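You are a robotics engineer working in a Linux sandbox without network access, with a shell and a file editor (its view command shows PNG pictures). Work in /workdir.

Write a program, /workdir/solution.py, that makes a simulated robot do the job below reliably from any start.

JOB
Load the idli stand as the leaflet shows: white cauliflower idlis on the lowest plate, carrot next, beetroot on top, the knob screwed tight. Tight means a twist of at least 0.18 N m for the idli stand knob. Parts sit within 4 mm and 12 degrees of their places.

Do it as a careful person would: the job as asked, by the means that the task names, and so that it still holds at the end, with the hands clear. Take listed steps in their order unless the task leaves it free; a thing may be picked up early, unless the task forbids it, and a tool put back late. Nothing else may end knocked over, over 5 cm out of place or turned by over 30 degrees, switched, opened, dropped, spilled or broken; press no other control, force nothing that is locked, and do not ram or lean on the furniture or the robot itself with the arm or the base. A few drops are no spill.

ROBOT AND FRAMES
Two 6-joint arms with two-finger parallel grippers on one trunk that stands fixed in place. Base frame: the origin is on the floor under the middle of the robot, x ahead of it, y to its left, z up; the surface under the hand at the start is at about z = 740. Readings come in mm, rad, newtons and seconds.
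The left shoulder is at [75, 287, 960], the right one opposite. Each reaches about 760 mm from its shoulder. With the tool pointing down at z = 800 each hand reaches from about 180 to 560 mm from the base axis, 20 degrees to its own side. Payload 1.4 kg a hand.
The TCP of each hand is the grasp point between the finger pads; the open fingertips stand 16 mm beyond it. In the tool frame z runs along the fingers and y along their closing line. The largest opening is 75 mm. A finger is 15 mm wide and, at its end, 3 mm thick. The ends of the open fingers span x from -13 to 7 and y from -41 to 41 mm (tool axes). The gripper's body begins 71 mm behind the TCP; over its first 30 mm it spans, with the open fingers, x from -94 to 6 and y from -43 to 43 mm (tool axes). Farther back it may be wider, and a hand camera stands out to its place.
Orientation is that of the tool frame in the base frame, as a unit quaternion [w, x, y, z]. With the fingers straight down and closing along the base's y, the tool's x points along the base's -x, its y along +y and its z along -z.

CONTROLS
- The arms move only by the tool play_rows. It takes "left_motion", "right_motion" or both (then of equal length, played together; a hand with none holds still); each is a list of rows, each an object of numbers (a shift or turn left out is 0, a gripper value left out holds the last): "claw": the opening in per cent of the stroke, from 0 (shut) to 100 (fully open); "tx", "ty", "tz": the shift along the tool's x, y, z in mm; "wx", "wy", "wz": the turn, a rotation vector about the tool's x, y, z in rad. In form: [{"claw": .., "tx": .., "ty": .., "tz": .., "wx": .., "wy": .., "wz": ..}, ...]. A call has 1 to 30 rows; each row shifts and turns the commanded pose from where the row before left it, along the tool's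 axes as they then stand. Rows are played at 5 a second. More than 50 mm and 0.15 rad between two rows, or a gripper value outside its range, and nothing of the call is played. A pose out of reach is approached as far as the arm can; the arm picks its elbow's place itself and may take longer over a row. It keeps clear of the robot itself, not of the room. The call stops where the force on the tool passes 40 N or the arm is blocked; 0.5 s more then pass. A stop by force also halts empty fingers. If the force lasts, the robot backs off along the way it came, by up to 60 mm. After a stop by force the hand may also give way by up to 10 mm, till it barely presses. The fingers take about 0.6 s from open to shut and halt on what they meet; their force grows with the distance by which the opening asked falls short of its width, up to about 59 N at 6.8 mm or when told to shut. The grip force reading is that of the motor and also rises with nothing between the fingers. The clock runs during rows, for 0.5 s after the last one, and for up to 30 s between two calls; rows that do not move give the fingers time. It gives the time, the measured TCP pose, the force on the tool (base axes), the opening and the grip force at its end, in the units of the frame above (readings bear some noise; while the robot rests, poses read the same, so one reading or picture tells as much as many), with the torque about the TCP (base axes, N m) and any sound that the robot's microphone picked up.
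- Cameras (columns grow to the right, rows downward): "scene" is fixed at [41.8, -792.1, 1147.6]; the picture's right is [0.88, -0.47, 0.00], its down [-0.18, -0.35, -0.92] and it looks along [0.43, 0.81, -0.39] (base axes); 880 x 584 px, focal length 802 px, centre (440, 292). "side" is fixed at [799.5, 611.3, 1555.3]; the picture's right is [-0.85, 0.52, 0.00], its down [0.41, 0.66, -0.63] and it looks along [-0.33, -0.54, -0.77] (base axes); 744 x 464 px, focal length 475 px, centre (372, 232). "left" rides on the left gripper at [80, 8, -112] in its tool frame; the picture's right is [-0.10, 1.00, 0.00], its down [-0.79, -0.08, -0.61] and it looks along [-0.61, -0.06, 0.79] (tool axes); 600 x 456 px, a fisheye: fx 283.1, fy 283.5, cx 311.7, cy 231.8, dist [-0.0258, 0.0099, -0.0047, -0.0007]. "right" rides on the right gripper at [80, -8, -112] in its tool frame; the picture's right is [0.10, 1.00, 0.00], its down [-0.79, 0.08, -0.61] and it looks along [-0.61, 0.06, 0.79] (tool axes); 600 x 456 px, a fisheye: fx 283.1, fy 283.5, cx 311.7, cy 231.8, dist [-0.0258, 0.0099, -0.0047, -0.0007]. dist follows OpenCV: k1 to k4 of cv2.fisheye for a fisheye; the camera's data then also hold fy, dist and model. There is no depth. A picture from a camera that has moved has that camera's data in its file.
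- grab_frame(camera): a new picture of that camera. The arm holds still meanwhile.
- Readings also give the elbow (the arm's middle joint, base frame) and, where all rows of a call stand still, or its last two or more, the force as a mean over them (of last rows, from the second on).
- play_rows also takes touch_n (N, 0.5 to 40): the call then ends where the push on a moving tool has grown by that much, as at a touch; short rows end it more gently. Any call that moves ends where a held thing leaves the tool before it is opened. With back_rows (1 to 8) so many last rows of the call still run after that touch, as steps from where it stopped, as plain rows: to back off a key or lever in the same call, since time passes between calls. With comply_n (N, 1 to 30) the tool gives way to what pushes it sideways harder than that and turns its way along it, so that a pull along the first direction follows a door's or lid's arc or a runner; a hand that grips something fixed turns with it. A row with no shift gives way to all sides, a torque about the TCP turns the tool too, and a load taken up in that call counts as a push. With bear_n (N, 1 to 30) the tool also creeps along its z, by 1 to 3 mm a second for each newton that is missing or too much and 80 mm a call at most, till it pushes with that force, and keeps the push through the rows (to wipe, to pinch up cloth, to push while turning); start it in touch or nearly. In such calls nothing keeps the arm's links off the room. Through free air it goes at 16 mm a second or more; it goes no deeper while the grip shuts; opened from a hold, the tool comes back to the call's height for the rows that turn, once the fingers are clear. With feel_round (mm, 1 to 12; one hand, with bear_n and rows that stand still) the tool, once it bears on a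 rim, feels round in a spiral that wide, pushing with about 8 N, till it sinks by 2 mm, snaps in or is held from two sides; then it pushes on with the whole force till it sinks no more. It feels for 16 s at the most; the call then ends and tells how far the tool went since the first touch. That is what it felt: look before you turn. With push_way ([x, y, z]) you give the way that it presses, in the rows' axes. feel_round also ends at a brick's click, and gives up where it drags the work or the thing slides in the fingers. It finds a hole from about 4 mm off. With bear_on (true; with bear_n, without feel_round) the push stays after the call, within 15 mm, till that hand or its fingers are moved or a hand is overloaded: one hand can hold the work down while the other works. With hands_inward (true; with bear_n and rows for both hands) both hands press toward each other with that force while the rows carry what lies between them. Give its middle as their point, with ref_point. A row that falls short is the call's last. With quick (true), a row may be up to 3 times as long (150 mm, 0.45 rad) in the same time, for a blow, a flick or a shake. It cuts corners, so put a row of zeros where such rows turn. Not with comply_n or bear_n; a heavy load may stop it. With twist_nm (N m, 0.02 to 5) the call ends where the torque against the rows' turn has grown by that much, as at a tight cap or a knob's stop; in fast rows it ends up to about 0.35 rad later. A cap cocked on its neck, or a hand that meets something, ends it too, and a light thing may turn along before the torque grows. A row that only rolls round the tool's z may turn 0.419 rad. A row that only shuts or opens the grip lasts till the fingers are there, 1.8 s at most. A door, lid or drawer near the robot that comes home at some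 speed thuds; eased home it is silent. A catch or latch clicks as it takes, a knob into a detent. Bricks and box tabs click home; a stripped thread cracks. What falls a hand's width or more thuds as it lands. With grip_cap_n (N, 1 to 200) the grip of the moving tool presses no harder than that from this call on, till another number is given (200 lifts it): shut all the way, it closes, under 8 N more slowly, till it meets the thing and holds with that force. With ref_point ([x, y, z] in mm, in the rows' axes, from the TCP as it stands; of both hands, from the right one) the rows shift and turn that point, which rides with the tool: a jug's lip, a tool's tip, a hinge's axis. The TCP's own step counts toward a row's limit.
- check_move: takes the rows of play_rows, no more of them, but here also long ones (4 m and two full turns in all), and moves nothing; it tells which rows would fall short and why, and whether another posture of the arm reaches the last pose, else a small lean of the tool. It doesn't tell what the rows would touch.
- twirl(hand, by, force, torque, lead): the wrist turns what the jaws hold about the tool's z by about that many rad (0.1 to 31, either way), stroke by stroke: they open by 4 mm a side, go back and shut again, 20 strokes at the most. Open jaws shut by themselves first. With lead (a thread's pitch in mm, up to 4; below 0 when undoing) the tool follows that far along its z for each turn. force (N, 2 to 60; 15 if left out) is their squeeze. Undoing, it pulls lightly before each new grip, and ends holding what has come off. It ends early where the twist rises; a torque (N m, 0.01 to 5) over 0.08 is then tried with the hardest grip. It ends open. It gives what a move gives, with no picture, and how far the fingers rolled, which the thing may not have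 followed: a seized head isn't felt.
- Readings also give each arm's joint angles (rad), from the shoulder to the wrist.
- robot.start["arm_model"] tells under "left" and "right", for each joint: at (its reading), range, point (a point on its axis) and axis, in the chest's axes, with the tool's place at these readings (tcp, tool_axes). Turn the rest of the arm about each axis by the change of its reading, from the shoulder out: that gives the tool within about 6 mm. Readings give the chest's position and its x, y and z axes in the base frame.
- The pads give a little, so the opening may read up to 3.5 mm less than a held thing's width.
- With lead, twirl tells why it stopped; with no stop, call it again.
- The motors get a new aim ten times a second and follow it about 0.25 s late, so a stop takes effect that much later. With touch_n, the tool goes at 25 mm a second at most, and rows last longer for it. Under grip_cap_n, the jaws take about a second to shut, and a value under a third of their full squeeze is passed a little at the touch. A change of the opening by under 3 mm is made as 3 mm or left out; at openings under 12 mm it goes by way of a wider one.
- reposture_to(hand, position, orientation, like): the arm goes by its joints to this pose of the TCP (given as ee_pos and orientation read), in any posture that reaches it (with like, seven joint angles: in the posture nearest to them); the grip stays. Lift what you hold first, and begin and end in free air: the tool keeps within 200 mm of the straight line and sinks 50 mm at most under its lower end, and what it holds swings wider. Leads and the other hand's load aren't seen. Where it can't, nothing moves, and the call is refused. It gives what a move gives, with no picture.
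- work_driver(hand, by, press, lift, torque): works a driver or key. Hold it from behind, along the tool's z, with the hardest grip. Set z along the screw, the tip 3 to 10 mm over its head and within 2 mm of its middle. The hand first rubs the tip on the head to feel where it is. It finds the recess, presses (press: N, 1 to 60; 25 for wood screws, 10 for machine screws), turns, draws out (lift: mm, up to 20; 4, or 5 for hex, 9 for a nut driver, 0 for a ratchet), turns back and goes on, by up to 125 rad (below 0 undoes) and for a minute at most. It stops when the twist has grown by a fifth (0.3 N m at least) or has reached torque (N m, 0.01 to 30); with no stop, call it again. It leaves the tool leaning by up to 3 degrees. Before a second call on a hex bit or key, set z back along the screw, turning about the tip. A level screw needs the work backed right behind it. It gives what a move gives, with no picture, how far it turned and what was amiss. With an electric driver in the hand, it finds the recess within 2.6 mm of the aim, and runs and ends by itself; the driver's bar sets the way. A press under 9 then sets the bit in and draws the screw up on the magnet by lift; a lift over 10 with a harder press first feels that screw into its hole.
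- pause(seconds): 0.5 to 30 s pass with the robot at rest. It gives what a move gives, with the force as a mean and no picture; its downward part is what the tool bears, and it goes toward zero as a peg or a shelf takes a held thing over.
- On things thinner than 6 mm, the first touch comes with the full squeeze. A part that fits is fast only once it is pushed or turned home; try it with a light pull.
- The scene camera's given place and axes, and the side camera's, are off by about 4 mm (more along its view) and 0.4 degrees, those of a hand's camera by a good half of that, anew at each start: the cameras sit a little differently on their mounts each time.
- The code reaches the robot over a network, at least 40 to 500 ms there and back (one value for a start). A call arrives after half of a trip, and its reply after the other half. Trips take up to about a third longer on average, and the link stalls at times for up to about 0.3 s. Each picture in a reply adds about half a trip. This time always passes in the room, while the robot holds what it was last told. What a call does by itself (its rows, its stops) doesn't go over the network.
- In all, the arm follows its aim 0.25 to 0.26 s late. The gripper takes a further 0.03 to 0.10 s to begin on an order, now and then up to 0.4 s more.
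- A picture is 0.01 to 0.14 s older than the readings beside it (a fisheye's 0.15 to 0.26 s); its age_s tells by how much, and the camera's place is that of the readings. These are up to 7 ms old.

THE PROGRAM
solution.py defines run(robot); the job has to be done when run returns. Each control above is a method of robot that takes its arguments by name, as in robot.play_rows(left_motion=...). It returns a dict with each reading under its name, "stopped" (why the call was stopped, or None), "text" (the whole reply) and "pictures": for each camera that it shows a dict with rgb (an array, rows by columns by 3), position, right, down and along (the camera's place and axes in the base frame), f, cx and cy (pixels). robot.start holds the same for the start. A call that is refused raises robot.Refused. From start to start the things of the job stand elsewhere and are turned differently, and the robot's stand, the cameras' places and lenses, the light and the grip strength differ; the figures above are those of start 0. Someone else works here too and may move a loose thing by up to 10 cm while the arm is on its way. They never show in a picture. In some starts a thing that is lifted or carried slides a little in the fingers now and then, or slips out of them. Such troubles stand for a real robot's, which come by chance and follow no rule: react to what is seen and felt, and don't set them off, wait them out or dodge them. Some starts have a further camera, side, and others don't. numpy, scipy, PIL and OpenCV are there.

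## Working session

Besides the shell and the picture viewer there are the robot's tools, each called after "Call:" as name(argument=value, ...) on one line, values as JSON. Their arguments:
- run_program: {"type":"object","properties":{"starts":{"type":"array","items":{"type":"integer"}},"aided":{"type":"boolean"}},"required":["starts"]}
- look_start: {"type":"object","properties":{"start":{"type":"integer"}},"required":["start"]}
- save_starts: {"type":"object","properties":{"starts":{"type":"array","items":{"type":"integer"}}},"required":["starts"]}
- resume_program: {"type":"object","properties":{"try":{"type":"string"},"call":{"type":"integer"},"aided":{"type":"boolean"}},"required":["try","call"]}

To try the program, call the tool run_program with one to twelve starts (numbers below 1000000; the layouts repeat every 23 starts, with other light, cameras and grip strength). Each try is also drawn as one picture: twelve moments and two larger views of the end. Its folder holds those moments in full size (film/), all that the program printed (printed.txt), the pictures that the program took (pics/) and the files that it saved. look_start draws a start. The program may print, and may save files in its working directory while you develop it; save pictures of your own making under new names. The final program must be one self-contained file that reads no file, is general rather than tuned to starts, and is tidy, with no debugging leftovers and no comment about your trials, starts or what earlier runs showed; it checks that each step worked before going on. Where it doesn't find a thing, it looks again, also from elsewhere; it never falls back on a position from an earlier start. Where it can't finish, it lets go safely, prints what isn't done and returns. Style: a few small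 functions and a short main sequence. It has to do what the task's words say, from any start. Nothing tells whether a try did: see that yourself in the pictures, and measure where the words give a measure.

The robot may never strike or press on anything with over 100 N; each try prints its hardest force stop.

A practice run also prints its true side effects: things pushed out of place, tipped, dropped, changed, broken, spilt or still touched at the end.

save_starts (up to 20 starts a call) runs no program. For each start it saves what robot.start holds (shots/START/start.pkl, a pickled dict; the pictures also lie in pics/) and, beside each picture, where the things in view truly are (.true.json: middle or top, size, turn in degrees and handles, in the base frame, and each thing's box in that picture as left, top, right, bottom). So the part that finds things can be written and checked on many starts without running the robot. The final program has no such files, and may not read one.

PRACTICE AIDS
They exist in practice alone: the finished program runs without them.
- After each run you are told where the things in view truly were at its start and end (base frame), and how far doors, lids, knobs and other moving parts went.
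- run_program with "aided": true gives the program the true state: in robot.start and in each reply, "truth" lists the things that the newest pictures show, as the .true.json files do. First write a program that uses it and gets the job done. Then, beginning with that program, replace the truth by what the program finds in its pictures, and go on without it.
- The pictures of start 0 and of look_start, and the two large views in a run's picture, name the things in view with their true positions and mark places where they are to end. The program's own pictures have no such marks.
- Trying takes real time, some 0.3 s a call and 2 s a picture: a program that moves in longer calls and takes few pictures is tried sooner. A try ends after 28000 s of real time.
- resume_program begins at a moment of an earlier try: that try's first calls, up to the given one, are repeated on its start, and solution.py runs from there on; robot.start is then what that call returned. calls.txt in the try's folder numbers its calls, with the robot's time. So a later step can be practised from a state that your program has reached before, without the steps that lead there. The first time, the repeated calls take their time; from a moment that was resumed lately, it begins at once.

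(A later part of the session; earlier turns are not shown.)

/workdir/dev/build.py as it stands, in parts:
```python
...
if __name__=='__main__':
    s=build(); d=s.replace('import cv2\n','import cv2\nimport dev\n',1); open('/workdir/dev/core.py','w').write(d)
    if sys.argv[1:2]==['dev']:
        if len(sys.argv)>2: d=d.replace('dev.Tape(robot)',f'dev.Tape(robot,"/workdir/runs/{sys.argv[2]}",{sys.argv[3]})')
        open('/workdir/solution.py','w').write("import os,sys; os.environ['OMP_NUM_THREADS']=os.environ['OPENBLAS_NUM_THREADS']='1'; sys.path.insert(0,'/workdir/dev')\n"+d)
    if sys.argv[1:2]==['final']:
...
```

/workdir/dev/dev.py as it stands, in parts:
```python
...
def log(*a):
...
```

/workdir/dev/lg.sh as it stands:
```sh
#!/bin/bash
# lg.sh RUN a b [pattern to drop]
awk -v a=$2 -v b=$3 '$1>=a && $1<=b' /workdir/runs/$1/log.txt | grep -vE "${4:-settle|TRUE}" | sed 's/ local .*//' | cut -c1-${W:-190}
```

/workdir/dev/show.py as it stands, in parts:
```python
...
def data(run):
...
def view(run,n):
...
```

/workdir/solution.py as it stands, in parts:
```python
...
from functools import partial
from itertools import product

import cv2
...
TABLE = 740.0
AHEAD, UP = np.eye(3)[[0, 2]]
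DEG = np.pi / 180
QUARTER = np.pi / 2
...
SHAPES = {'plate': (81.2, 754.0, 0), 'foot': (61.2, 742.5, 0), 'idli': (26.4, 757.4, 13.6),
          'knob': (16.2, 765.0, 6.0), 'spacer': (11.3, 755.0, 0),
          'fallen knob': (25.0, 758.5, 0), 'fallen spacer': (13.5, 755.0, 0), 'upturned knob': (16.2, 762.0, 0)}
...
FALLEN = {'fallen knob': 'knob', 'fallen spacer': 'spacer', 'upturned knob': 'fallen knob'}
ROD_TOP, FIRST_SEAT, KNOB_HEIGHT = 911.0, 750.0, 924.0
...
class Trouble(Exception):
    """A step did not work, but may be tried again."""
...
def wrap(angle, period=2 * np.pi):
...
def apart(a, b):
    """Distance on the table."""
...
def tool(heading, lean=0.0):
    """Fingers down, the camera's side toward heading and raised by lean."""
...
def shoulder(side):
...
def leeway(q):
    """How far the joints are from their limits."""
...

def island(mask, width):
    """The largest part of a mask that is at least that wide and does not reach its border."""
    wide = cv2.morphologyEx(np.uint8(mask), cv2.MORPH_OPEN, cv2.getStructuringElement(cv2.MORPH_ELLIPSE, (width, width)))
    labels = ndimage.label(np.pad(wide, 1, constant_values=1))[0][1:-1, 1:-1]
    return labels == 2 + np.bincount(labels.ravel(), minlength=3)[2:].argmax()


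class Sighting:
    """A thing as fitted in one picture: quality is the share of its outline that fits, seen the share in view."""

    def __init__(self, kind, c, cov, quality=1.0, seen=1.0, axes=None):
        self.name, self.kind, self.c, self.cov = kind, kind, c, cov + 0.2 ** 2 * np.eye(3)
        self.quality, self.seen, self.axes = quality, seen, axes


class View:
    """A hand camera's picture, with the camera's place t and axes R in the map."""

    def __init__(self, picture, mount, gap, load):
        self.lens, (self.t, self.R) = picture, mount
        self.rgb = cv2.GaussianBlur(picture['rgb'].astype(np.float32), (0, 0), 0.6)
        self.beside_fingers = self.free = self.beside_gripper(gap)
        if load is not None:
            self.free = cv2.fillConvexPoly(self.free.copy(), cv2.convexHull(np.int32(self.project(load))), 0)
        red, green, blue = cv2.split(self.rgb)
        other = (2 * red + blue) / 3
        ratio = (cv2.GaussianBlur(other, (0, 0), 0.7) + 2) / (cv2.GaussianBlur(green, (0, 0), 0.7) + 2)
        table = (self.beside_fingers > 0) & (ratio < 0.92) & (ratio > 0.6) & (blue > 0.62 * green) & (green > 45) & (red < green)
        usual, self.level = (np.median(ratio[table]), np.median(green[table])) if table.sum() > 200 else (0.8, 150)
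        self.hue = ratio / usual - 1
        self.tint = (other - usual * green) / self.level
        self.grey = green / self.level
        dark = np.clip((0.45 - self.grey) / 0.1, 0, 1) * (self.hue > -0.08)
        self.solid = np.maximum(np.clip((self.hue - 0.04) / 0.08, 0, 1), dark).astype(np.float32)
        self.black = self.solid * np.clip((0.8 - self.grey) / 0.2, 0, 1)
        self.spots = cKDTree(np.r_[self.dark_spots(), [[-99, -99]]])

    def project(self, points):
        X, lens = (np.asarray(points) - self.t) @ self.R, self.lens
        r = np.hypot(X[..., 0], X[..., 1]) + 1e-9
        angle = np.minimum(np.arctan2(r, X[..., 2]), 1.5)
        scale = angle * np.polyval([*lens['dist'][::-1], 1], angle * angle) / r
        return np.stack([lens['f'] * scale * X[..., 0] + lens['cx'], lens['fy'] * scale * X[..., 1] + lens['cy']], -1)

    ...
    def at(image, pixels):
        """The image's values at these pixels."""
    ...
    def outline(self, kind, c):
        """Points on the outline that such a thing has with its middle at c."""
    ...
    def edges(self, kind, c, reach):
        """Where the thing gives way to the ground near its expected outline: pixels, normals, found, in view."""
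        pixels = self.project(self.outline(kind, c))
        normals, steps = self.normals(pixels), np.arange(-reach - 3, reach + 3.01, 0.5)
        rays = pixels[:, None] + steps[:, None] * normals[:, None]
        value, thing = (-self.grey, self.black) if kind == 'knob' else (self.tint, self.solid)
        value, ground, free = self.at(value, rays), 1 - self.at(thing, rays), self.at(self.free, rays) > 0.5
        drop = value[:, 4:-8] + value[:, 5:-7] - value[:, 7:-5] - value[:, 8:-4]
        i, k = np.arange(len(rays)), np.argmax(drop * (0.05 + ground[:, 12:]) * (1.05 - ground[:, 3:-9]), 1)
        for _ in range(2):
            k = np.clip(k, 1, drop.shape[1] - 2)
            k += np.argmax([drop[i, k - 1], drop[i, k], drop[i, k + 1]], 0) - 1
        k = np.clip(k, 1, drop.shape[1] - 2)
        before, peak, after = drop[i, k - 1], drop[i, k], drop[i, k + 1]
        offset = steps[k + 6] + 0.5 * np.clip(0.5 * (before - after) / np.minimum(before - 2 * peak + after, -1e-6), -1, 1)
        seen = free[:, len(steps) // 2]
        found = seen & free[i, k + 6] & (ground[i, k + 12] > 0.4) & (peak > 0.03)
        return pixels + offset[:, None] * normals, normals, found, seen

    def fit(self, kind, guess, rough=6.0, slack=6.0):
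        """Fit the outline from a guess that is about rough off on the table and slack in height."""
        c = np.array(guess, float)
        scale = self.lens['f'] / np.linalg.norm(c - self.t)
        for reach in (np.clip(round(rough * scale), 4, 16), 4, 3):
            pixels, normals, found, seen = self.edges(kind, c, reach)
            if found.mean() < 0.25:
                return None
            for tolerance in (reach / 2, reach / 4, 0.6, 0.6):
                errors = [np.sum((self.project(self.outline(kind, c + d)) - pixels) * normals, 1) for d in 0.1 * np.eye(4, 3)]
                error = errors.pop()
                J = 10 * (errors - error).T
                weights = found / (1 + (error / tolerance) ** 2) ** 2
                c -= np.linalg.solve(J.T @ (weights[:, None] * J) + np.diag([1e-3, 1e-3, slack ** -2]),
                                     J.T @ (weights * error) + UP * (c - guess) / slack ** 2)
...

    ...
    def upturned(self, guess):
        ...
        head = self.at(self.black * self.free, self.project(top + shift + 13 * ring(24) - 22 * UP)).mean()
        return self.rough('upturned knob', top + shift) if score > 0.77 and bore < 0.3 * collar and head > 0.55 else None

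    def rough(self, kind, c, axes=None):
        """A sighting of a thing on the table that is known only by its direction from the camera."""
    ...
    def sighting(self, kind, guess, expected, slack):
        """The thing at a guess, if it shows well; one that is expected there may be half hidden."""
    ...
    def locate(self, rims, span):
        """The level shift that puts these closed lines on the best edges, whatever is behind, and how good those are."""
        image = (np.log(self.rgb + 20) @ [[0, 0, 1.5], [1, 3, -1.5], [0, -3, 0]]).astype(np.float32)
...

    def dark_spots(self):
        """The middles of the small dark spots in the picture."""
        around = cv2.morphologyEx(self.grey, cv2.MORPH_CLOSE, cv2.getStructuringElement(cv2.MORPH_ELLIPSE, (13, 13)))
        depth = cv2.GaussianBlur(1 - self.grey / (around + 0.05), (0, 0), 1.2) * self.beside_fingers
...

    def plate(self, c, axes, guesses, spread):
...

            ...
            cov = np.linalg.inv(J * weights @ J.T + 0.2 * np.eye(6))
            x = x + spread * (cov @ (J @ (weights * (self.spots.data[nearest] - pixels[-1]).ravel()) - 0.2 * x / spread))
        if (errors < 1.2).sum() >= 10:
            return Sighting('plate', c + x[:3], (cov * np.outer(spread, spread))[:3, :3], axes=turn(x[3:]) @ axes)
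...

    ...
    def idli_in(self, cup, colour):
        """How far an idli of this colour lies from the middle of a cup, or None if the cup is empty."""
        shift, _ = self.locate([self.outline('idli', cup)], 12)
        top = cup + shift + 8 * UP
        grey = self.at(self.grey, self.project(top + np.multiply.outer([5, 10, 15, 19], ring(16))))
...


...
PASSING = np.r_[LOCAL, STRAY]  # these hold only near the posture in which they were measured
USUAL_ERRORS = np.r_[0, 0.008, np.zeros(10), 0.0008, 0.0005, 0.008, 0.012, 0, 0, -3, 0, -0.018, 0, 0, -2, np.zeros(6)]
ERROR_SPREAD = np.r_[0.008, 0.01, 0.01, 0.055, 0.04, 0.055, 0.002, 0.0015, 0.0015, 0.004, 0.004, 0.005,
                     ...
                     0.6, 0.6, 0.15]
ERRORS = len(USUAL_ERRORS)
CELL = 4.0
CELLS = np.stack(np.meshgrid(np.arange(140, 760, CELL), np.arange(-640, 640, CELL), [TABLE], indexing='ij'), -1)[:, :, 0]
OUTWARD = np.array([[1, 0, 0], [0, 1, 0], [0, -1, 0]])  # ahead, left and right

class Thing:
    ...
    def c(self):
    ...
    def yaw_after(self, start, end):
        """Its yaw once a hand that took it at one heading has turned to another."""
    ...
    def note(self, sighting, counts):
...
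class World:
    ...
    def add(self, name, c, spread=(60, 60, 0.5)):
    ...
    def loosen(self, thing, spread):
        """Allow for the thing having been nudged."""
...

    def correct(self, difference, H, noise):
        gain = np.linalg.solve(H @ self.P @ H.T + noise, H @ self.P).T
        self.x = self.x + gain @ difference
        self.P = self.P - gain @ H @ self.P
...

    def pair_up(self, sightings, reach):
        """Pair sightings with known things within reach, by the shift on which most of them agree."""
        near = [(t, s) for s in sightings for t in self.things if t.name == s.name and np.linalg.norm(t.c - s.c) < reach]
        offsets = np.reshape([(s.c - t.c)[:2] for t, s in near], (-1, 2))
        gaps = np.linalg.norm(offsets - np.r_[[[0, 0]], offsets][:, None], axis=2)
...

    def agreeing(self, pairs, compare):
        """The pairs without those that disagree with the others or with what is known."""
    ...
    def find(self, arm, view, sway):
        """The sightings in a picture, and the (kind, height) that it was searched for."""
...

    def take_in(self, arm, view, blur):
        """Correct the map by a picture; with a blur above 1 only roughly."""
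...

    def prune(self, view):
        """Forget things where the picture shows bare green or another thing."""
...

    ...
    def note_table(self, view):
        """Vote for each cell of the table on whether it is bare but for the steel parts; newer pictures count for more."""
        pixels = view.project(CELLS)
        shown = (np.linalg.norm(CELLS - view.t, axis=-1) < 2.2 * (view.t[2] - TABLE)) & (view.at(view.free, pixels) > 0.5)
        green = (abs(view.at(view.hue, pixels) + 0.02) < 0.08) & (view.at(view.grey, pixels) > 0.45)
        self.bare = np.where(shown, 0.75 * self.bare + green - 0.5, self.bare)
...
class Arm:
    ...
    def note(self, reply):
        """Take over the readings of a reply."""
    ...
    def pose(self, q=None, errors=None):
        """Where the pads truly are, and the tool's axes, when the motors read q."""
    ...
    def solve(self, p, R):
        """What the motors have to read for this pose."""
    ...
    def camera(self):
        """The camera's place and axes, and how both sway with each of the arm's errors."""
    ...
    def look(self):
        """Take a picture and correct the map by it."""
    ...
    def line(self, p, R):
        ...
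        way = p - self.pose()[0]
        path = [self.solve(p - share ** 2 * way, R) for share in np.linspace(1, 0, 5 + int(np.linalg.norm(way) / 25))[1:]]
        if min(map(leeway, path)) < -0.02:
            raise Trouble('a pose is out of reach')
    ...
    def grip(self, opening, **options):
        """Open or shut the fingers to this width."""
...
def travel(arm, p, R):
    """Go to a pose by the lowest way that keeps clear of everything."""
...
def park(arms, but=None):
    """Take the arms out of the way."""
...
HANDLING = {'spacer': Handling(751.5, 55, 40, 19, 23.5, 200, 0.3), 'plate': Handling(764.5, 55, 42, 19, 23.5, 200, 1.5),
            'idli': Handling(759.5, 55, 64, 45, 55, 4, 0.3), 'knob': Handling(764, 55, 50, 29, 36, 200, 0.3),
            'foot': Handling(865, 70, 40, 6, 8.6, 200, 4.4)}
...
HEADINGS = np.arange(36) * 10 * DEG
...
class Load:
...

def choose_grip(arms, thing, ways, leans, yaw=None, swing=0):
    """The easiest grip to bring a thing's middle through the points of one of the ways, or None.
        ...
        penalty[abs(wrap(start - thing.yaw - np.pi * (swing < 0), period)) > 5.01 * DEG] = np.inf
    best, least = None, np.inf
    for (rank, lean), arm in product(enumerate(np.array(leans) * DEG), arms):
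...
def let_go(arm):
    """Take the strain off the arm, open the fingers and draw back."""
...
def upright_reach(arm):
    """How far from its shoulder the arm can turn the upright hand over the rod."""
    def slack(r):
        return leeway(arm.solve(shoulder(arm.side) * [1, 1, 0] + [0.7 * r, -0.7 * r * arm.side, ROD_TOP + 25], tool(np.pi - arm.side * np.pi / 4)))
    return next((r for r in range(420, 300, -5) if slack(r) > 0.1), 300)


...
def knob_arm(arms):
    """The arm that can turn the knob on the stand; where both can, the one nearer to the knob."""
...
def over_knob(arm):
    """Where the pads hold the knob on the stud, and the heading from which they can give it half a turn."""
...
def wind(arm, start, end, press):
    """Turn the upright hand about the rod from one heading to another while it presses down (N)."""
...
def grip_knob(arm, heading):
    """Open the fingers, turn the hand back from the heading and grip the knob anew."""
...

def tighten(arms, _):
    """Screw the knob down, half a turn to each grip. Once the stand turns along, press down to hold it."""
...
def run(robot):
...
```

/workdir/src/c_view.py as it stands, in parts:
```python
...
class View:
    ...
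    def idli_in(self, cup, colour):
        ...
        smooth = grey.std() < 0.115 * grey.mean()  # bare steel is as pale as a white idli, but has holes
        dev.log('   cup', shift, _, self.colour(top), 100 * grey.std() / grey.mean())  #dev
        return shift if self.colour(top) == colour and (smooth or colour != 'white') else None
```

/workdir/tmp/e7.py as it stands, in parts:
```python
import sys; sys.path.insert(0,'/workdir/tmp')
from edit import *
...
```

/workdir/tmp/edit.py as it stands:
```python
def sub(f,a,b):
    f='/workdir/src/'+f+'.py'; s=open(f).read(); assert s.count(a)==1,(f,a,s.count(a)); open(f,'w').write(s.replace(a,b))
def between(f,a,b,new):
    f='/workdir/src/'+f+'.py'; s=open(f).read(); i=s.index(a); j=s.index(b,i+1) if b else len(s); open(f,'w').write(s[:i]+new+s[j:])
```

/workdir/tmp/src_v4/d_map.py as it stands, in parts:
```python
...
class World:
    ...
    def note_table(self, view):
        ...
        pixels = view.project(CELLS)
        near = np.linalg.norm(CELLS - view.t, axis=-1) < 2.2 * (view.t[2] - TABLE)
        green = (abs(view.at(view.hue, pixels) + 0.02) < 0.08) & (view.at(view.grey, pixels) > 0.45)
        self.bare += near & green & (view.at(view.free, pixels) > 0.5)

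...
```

```bash
cd /workdir && rm -rf tmp/src_v6 && cp -r src tmp/src_v6 && cp solution.py tmp/final_v6.py && cat > tmp/e8.py <<'E'
import sys; sys.path.insert(0,'/workdir/tmp')
from edit import *
sub('a_head',"from itertools import product\n","from itertools import product\n")
# ---- pictures
between('c_view',"def island(","class Sighting",'''def disc(width):
    return cv2.getStructuringElement(cv2.MORPH_ELLIPSE, (width, width))


def island(mask, width):
    """The largest part of a mask that is at least that wide and does not reach its border."""
    wide = cv2.morphologyEx(np.uint8(mask), cv2.MORPH_OPEN, disc(width))
    labels = ndimage.label(np.pad(wide, 1, constant_values=1))[0][1:-1, 1:-1]
    return labels == 2 + np.bincount(labels.ravel(), minlength=3)[2:].argmax()


''')
sub('c_view',"cv2.MORPH_CLOSE, cv2.getStructuringElement(cv2.MORPH_ELLIPSE, (13, 13)))","cv2.MORPH_CLOSE, disc(13))")
sub('c_view','''    """A hand camera's picture, with the camera's place t and axes R in the map."""
''','''    """A hand camera's picture, with the camera's place t and axes R in the map.

    Relative to the green table, grey is a pixel's brightness, and hue and tint tell how far from green it is.
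    solid marks what is not table, black what of that is dark, free what neither the hand nor its load hides."""
''')
sub('c_view',"""        table = (self.beside_fingers > 0) & (ratio < 0.92) & (ratio > 0.6) & (blue > 0.62 * green) & (green > 45) & (red < green)
""","""        table = (ratio > 0.6) & (ratio < 0.92) & (blue > 0.62 * green) & (red < green) & (green > 45)
        table &= self.beside_fingers > 0
""")
sub('c_view',"""    def project(self, points):
""",'''    def project(self, points):
        """The pixels at which these points show through the fisheye."""
''')
sub('c_view',"""        offset = steps[k + 6] + 0.5 * np.clip(0.5 * (before - after) / np.minimum(before - 2 * peak + after, -1e-6), -1, 1)
""","""        curvature = np.minimum(before - 2 * peak + after, -1e-6)
        offset = steps[k + 6] + 0.5 * np.clip(0.5 * (before - after) / curvature, -1, 1)
""")
sub('c_view',"""                errors = [np.sum((self.project(self.outline(kind, c + d)) - pixels) * normals, 1) for d in 0.1 * np.eye(4, 3)]
                error = errors.pop()
                J = 10 * (errors - error).T
""","""                outlines = self.project([self.outline(kind, c + nudge) for nudge in 0.1 * np.eye(4, 3)])
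                *nudged, error = np.sum((outlines - pixels) * normals, 2)
                J = 10 * (nudged - error).T
""")
sub('c_view',"""        return self.rough('upturned knob', top + shift) if score > 0.77 and bore < 0.3 * collar and head > 0.55 else None
""","""        fits = score > 0.77 and bore < 0.3 * collar and head > 0.55
        return self.rough('upturned knob', top + shift) if fits else None
""")
sub('c_view','''"""The level shift that puts these closed lines on the best edges, whatever is behind, and how good those are."""''',
 '''"""The level shift that puts these closed lines on the best edges, on any ground, and how good those are."""''')
sub('c_view',"""            x = x + spread * (cov @ (J @ (weights * (self.spots.data[nearest] - pixels[-1]).ravel()) - 0.2 * x / spread))
""","""            misses = (self.spots.data[nearest] - pixels[-1]).ravel()
            x = x + spread * (cov @ (J @ (weights * misses) - 0.2 * x / spread))
""")
sub('c_view',"        shift, _ = self.locate([self.outline('idli', cup)], 12)\n","        shift = self.locate([self.outline('idli', cup)], 12)[0]\n")
sub('c_view',"dev.log('   cup', shift, _, ","dev.log('   cup', shift, ")
# ---- map
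between('d_map',"USUAL_ERRORS =","ERRORS = len",'''USUAL_ERRORS = np.r_[0, 0.008, 0, 0, 0, 0,
                     0, 0, 0, 0, 0, 0,
                     0.0008, 0.0005, 0.008, 0.012,
                     0, 0, -3, 0, -0.018,
                     0, 0, -2, 0, 0, 0,
                     0, 0, 0]
ERROR_SPREAD = np.r_[0.008, 0.01, 0.01, 0.055, 0.04, 0.055,
                     0.002, 0.0015, 0.0015, 0.004, 0.004, 0.005,
                     0.0006, 0.0012, 0.004, 0.01,
                     14, 7, 5, 0.005, 0.008,
                     2.5, 2.5, 3, 0.004, 0.004, 0.002,
                     0.6, 0.6, 0.15]
''')
sub('d_map',"""CELL = 4.0
CELLS = np.stack(np.meshgrid(np.arange(140, 760, CELL), np.arange(-640, 640, CELL), [TABLE], indexing='ij'), -1)[:, :, 0]
""","""CELL = 4.0  # the table as a grid
CELLS = np.array([[(x, y, TABLE) for y in np.arange(-640, 640, CELL)] for x in np.arange(140, 760, CELL)])
""")
sub('d_map',"""        near = [(t, s) for s in sightings for t in self.things if t.name == s.name and np.linalg.norm(t.c - s.c) < reach]
""","""        near = [(t, s) for s, t in product(sightings, self.things)
                if t.name == s.name and np.linalg.norm(t.c - s.c) < reach]
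""")
between('d_map',"    def take_in(self","    def prune(",'''    def admit(self, sighting, owner, searched):
        """For a clear sighting that the map does not explain: its owner was nudged, or else it is a new thing."""
        if owner:
            self.loosen(owner, 30)
            dev.log('   nudged', sighting.name, sighting.c - owner.c)  #dev
            return owner
        heights = [SHAPES[sighting.kind][1], *(z for kind, z in searched if kind == sighting.kind)]
        return self.add(sighting.name, [*sighting.c[:2], min(heights, key=lambda z: abs(z - sighting.c[2]))])

    def take_in(self, arm, view, blur):
        """Correct the map by a picture; with a blur above 1 only roughly."""
        view.t, view.R, sway = arm.camera()
        sightings, searched = self.find(arm, view, sway)
        compare = partial(self.compare, arm=arm, view=view, sway=sway, blur=blur)
        pairs = self.pair_up(sightings, 35 if blur == 1 else 110)
        if 2 * len(self.agreeing(pairs, compare)) < sum(apart(t.c, s.c) < 15 for t, s in pairs):
            self.P[arm.slot, arm.slot] += (0.2 * ERROR_SPREAD) ** 2  # it is the arm that is off, not the things
            dev.log('   doubt arm', [s.c - t.c for t, s in pairs])  #dev
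        unmoved, owners = dict(self.agreeing(pairs, compare)), {s: t for t, s in pairs}
        for s in sightings:
            if s.quality > 0.8 and s.seen > 0.6 and owners.get(s) not in unmoved:
                owners[s] = self.admit(s, owners.get(s), searched)
        if pairs := self.agreeing([(t, s) for s, t in owners.items()], compare):
            self.correct(*compare(pairs))
        for thing, s in pairs:
            thing.note(s, blur == 1)
            if thing.sightings > 2:
                self.extent = np.maximum(self.extent, OUTWARD @ thing.c + SHAPES[thing.kind][0] + [25, 90, 90])
        view.t, view.R, _ = arm.camera()
        self.prune(view)
        view.pairs = pairs  #dev

''')
sub('d_map','''"""Vote for each cell of the table on whether it is bare but for the steel parts; newer pictures count for more."""''',
 '''"""Vote on which cells of the table are bare but for the steel parts; newer pictures count for more."""''')
sub('d_map',"""        shown = (np.linalg.norm(CELLS - view.t, axis=-1) < 2.2 * (view.t[2] - TABLE)) & (view.at(view.free, pixels) > 0.5)
""","""        near = np.linalg.norm(CELLS - view.t, axis=-1) < 2.2 * (view.t[2] - TABLE)
        shown = near & (view.at(view.free, pixels) > 0.5)
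""")
sub('d_map',"""    def correct(self, difference, H, noise):
""",'''    def correct(self, difference, H, noise):
        """The Kalman filter's update."""
''')
# ---- arm
sub('e_arm',"""        path = [self.solve(p - share ** 2 * way, R) for share in np.linspace(1, 0, 5 + int(np.linalg.norm(way) / 25))[1:]]
""","""        shares = np.linspace(1, 0, 5 + int(np.linalg.norm(way) / 25))[1:]
        path = [self.solve(p - share ** 2 * way, R) for share in shares]
""")
# ---- holding
between('g_hold',"def choose_grip(","    best, least = None",'''def heading_costs(thing, start, end, yaw, swing):
    """A cost of taking a thing at one heading and bringing it to another, where it is to have the yaw, if given."""
    cost = 0.1 * abs(wrap(start - end))
    cost += sum(10 * (QUARTER / 2 - abs(wrap(start - failed, QUARTER))) for failed in thing.failed_headings)
    if yaw is not None:
        period = np.pi if thing.kind in FALLEN else QUARTER
        cost[abs(wrap(thing.yaw_after(start, end) - yaw, period)) > 5.01 * DEG] = np.inf
    if thing.kind in FALLEN and thing.yaw is not None:  # take it across its axis; a knob has to swing head up
        period = 2 * np.pi if swing and thing.kind == 'fallen knob' else np.pi
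        cost[abs(wrap(start - thing.yaw - np.pi * (swing < 0), period)) > 5.01 * DEG] = np.inf
    return cost


def choose_grip(arms, thing, ways, leans, yaw=None, swing=0):
    """The easiest grip to bring a thing's middle through the points of one of the ways, or None."""
    start, end = np.meshgrid(HEADINGS, HEADINGS, indexing='ij')
    penalty = heading_costs(thing, start, end, yaw, swing)
''')
sub('g_hold',"""    def slack(r):
        return leeway(arm.solve(shoulder(arm.side) * [1, 1, 0] + [0.7 * r, -0.7 * r * arm.side, ROD_TOP + 25], tool(np.pi - arm.side * np.pi / 4)))
    return next((r for r in range(420, 300, -5) if slack(r) > 0.1), 300)
""","""    start, way = np.r_[shoulder(arm.side)[:2], ROD_TOP + 25], np.array([0.7, -0.7 * arm.side, 0])
    R = tool(np.pi - arm.side * np.pi / 4)
    return next((r for r in range(420, 300, -5) if leeway(arm.solve(start + r * way, R)) > 0.1), 300)
""")
# ---- job
between('h_job',"def tighten(arms","STEPS =",'''def half_turn(arm, press, idle):
    """Give the knob half a turn, pressing harder once the stand turns along or the twist rises above the idle ones.

    Returns the press (N) to go on with, or None as soon as the knob is tight."""
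    world, first = arm.world, over_knob(arm)[1]
    heading = first
    wind(arm, heading, heading, press)
    while heading > first - np.pi + 0.01:
        step, yaw = min((45 if press < 5 else 10) * DEG, heading - first + np.pi), world.stand.yaw
        wind(arm, heading, heading - step, press)
        world.loosen(world.stand, 0.5)
        arm.look()
        heading, twist, spun = heading - step, arm.twist - np.median(idle), yaw - world.stand.yaw
        dev.log(' wind', (heading - first) / DEG, 'press', press, 'twist', arm.twist, twist, 'spun', spun / DEG, arm.gap, arm.pose()[0] - over_knob(arm)[0])  #dev
        if press > 5 and twist > (0.25 if press > 25 else 0.33):
            return None
        if abs(spun) > 4 * DEG or (press < 5 and twist > 0.2):
            press = 20 if press < 5 else 28
            wind(arm, heading, heading, press)
        elif press < 5:
            idle.append(arm.twist)
    return press


def tighten(arms, _):
    """Screw the knob down, half a turn to each grip."""
    world, arm = arms[0].world, knob_arm(arms)
    p, first = over_knob(arm)
    park(arms, arm)
    arm.grip(HANDLING['knob'].opening)
    travel(arm, p + 35 * UP, tool(first))
    arm.look()
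    if not world.stand.in_view:
        raise Trouble('the stand does not show where it was')
    press, idle = 2, [0.06]
    for turns in range(24):
        grip_knob(arm, first - np.pi if turns else first)
        if (press := half_turn(arm, press, idle)) is None:
            return let_go(arm)
    raise Trouble('the knob does not come tight')


''')
E
python3 tmp/e8.py && python3 dev/build.py final && cp solution.py tmp/final_v7.py && awk 'length>120{print FNR": "$0}' solution.py; cat > tmp/same.py <<'E'
"""same.py FILE RUN: replays a run's replies through a final build; prints how far its commands differ from the recorded."""
import os; os.environ['OMP_NUM_THREADS']=os.environ['OPENBLAS_NUM_THREADS']='1'
import sys,importlib.util,pickle; sys.path.insert(0,'/workdir/dev')
import dev,numpy as np
spec=importlib.util.spec_from_file_location('s',sys.argv[1]); S=importlib.util.module_from_spec(spec); spec.loader.exec_module(S)
def flat(k):
    if isinstance(k,dict): return [x for v in k.values() for x in flat(v)]
    if isinstance(k,(list,tuple)): return [x for v in k for x in flat(v)]
    return [] if isinstance(k,str) else [float(k)]
class T(dev.Tape):
    worst=0; first=None
    def next(s,name,kw):
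        if s.n<len(s.old) and s.old[s.n]['name']==name:
            a,b=flat(kw),flat(s.old[s.n]['kw']); d=np.abs(np.subtract(a,b)).max(initial=0) if len(a)==len(b) else 999
            T.worst=max(T.worst,d)
            if d>0.01 and T.first is None: T.first=s.n,d
        return super().next(name,kw)
dev.log=lambda *a:None
r=T(None,'/workdir/runs/'+sys.argv[2],write=False)
try: S.run(r)
except dev.End as e: print(e)
print(sys.argv[1:],'calls',r.n,'of',len(r.old),'worst',T.worst,'first',T.first)
E
(python3 tmp/same.py tmp/final_v7.py 018_start60 > tmp/r1.txt 2>&1 & python3 tmp/same.py tmp/final_v7.py 018_start65 > tmp/r2.txt 2>&1; wait); cat tmp/r1.txt tmp/r2.txt
```

```text
['tmp/final_v7.py', '018_start60'] calls 679 of 679 worst 2.11435947521868 first (525, np.float64(0.011028173421740561))
foot: the fingers did not close squarely on the foot
['tmp/final_v7.py', '018_start65'] calls 673 of 673 worst 999 first (524, np.float64(0.012838315039092718))
```

```bash
cd /workdir && (python3 tmp/same.py tmp/final_v6.py 018_start60 > tmp/r1.txt 2>&1 & python3 tmp/same.py tmp/final_v6.py 018_start65 > tmp/r2.txt 2>&1; wait); cat tmp/r1.txt tmp/r2.txt; dev/lg.sh 018_start65 505 535 | head -40
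```

```text
['tmp/final_v6.py', '018_start60'] calls 679 of 679 worst 0 first None
foot: the fingers did not close squarely on the foot
['tmp/final_v6.py', '018_start65'] calls 673 of 673 worst 0 first None
 512   look 114 right [309.6  10.4 924.8] p 1
 512  wind -45.00 press 2 twist 0.05 -0.01 spun 0.05 31.70 [0.4 0.  0.8]
 514   look 115 right [309.2  10.4 924.6] p 1
 514  wind -90.00 press 2 twist 0.07 0.02 spun -0.08 31.70 [ 0.4 -0.2  0.6]
 516   look 116 right [309.3  10.3 924.5] p 1
 516  wind -135.00 press 2 twist 0.08 0.02 spun -0.02 31.70 [ 0.5 -0.6  0.5]
 518   look 117 right [309.2  10.  924.3] p 1
 518  wind -180.00 press 2 twist 0.08 0.01 spun 0.04 31.70 [ 0.1 -0.9  0.3]
 526   look 118 right [309.3  10.5 921.5] p 1
 526  wind -45.00 press 2 twist 0.02 -0.05 spun 0.01 31.70 [ 0.4 -0.2 -2.5]
 528   look 119 right [308.9  10.5 921.7] p 1
 528  wind -90.00 press 2 twist 0.05 -0.01 spun 0.04 31.70 [ 0.2 -0.3 -2.3]
 530   look 120 right [309.3  10.  921.5] p 1
 530  wind -135.00 press 2 twist 0.05 -0.01 spun 0.06 31.70 [ 0.3 -0.6 -2.5]
 532   look 121 right [309.2  10.7 921.6] p 1
 532  wind -180.00 press 2 twist 0.06 0.00 spun 0.20 31.70 [ 0.  -0.2 -2.4]
```

```bash
cd /workdir && python3 dev/build.py final && grep -n "dev" solution.py; wc -l solution.py
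```

```text
1698 solution.py
```

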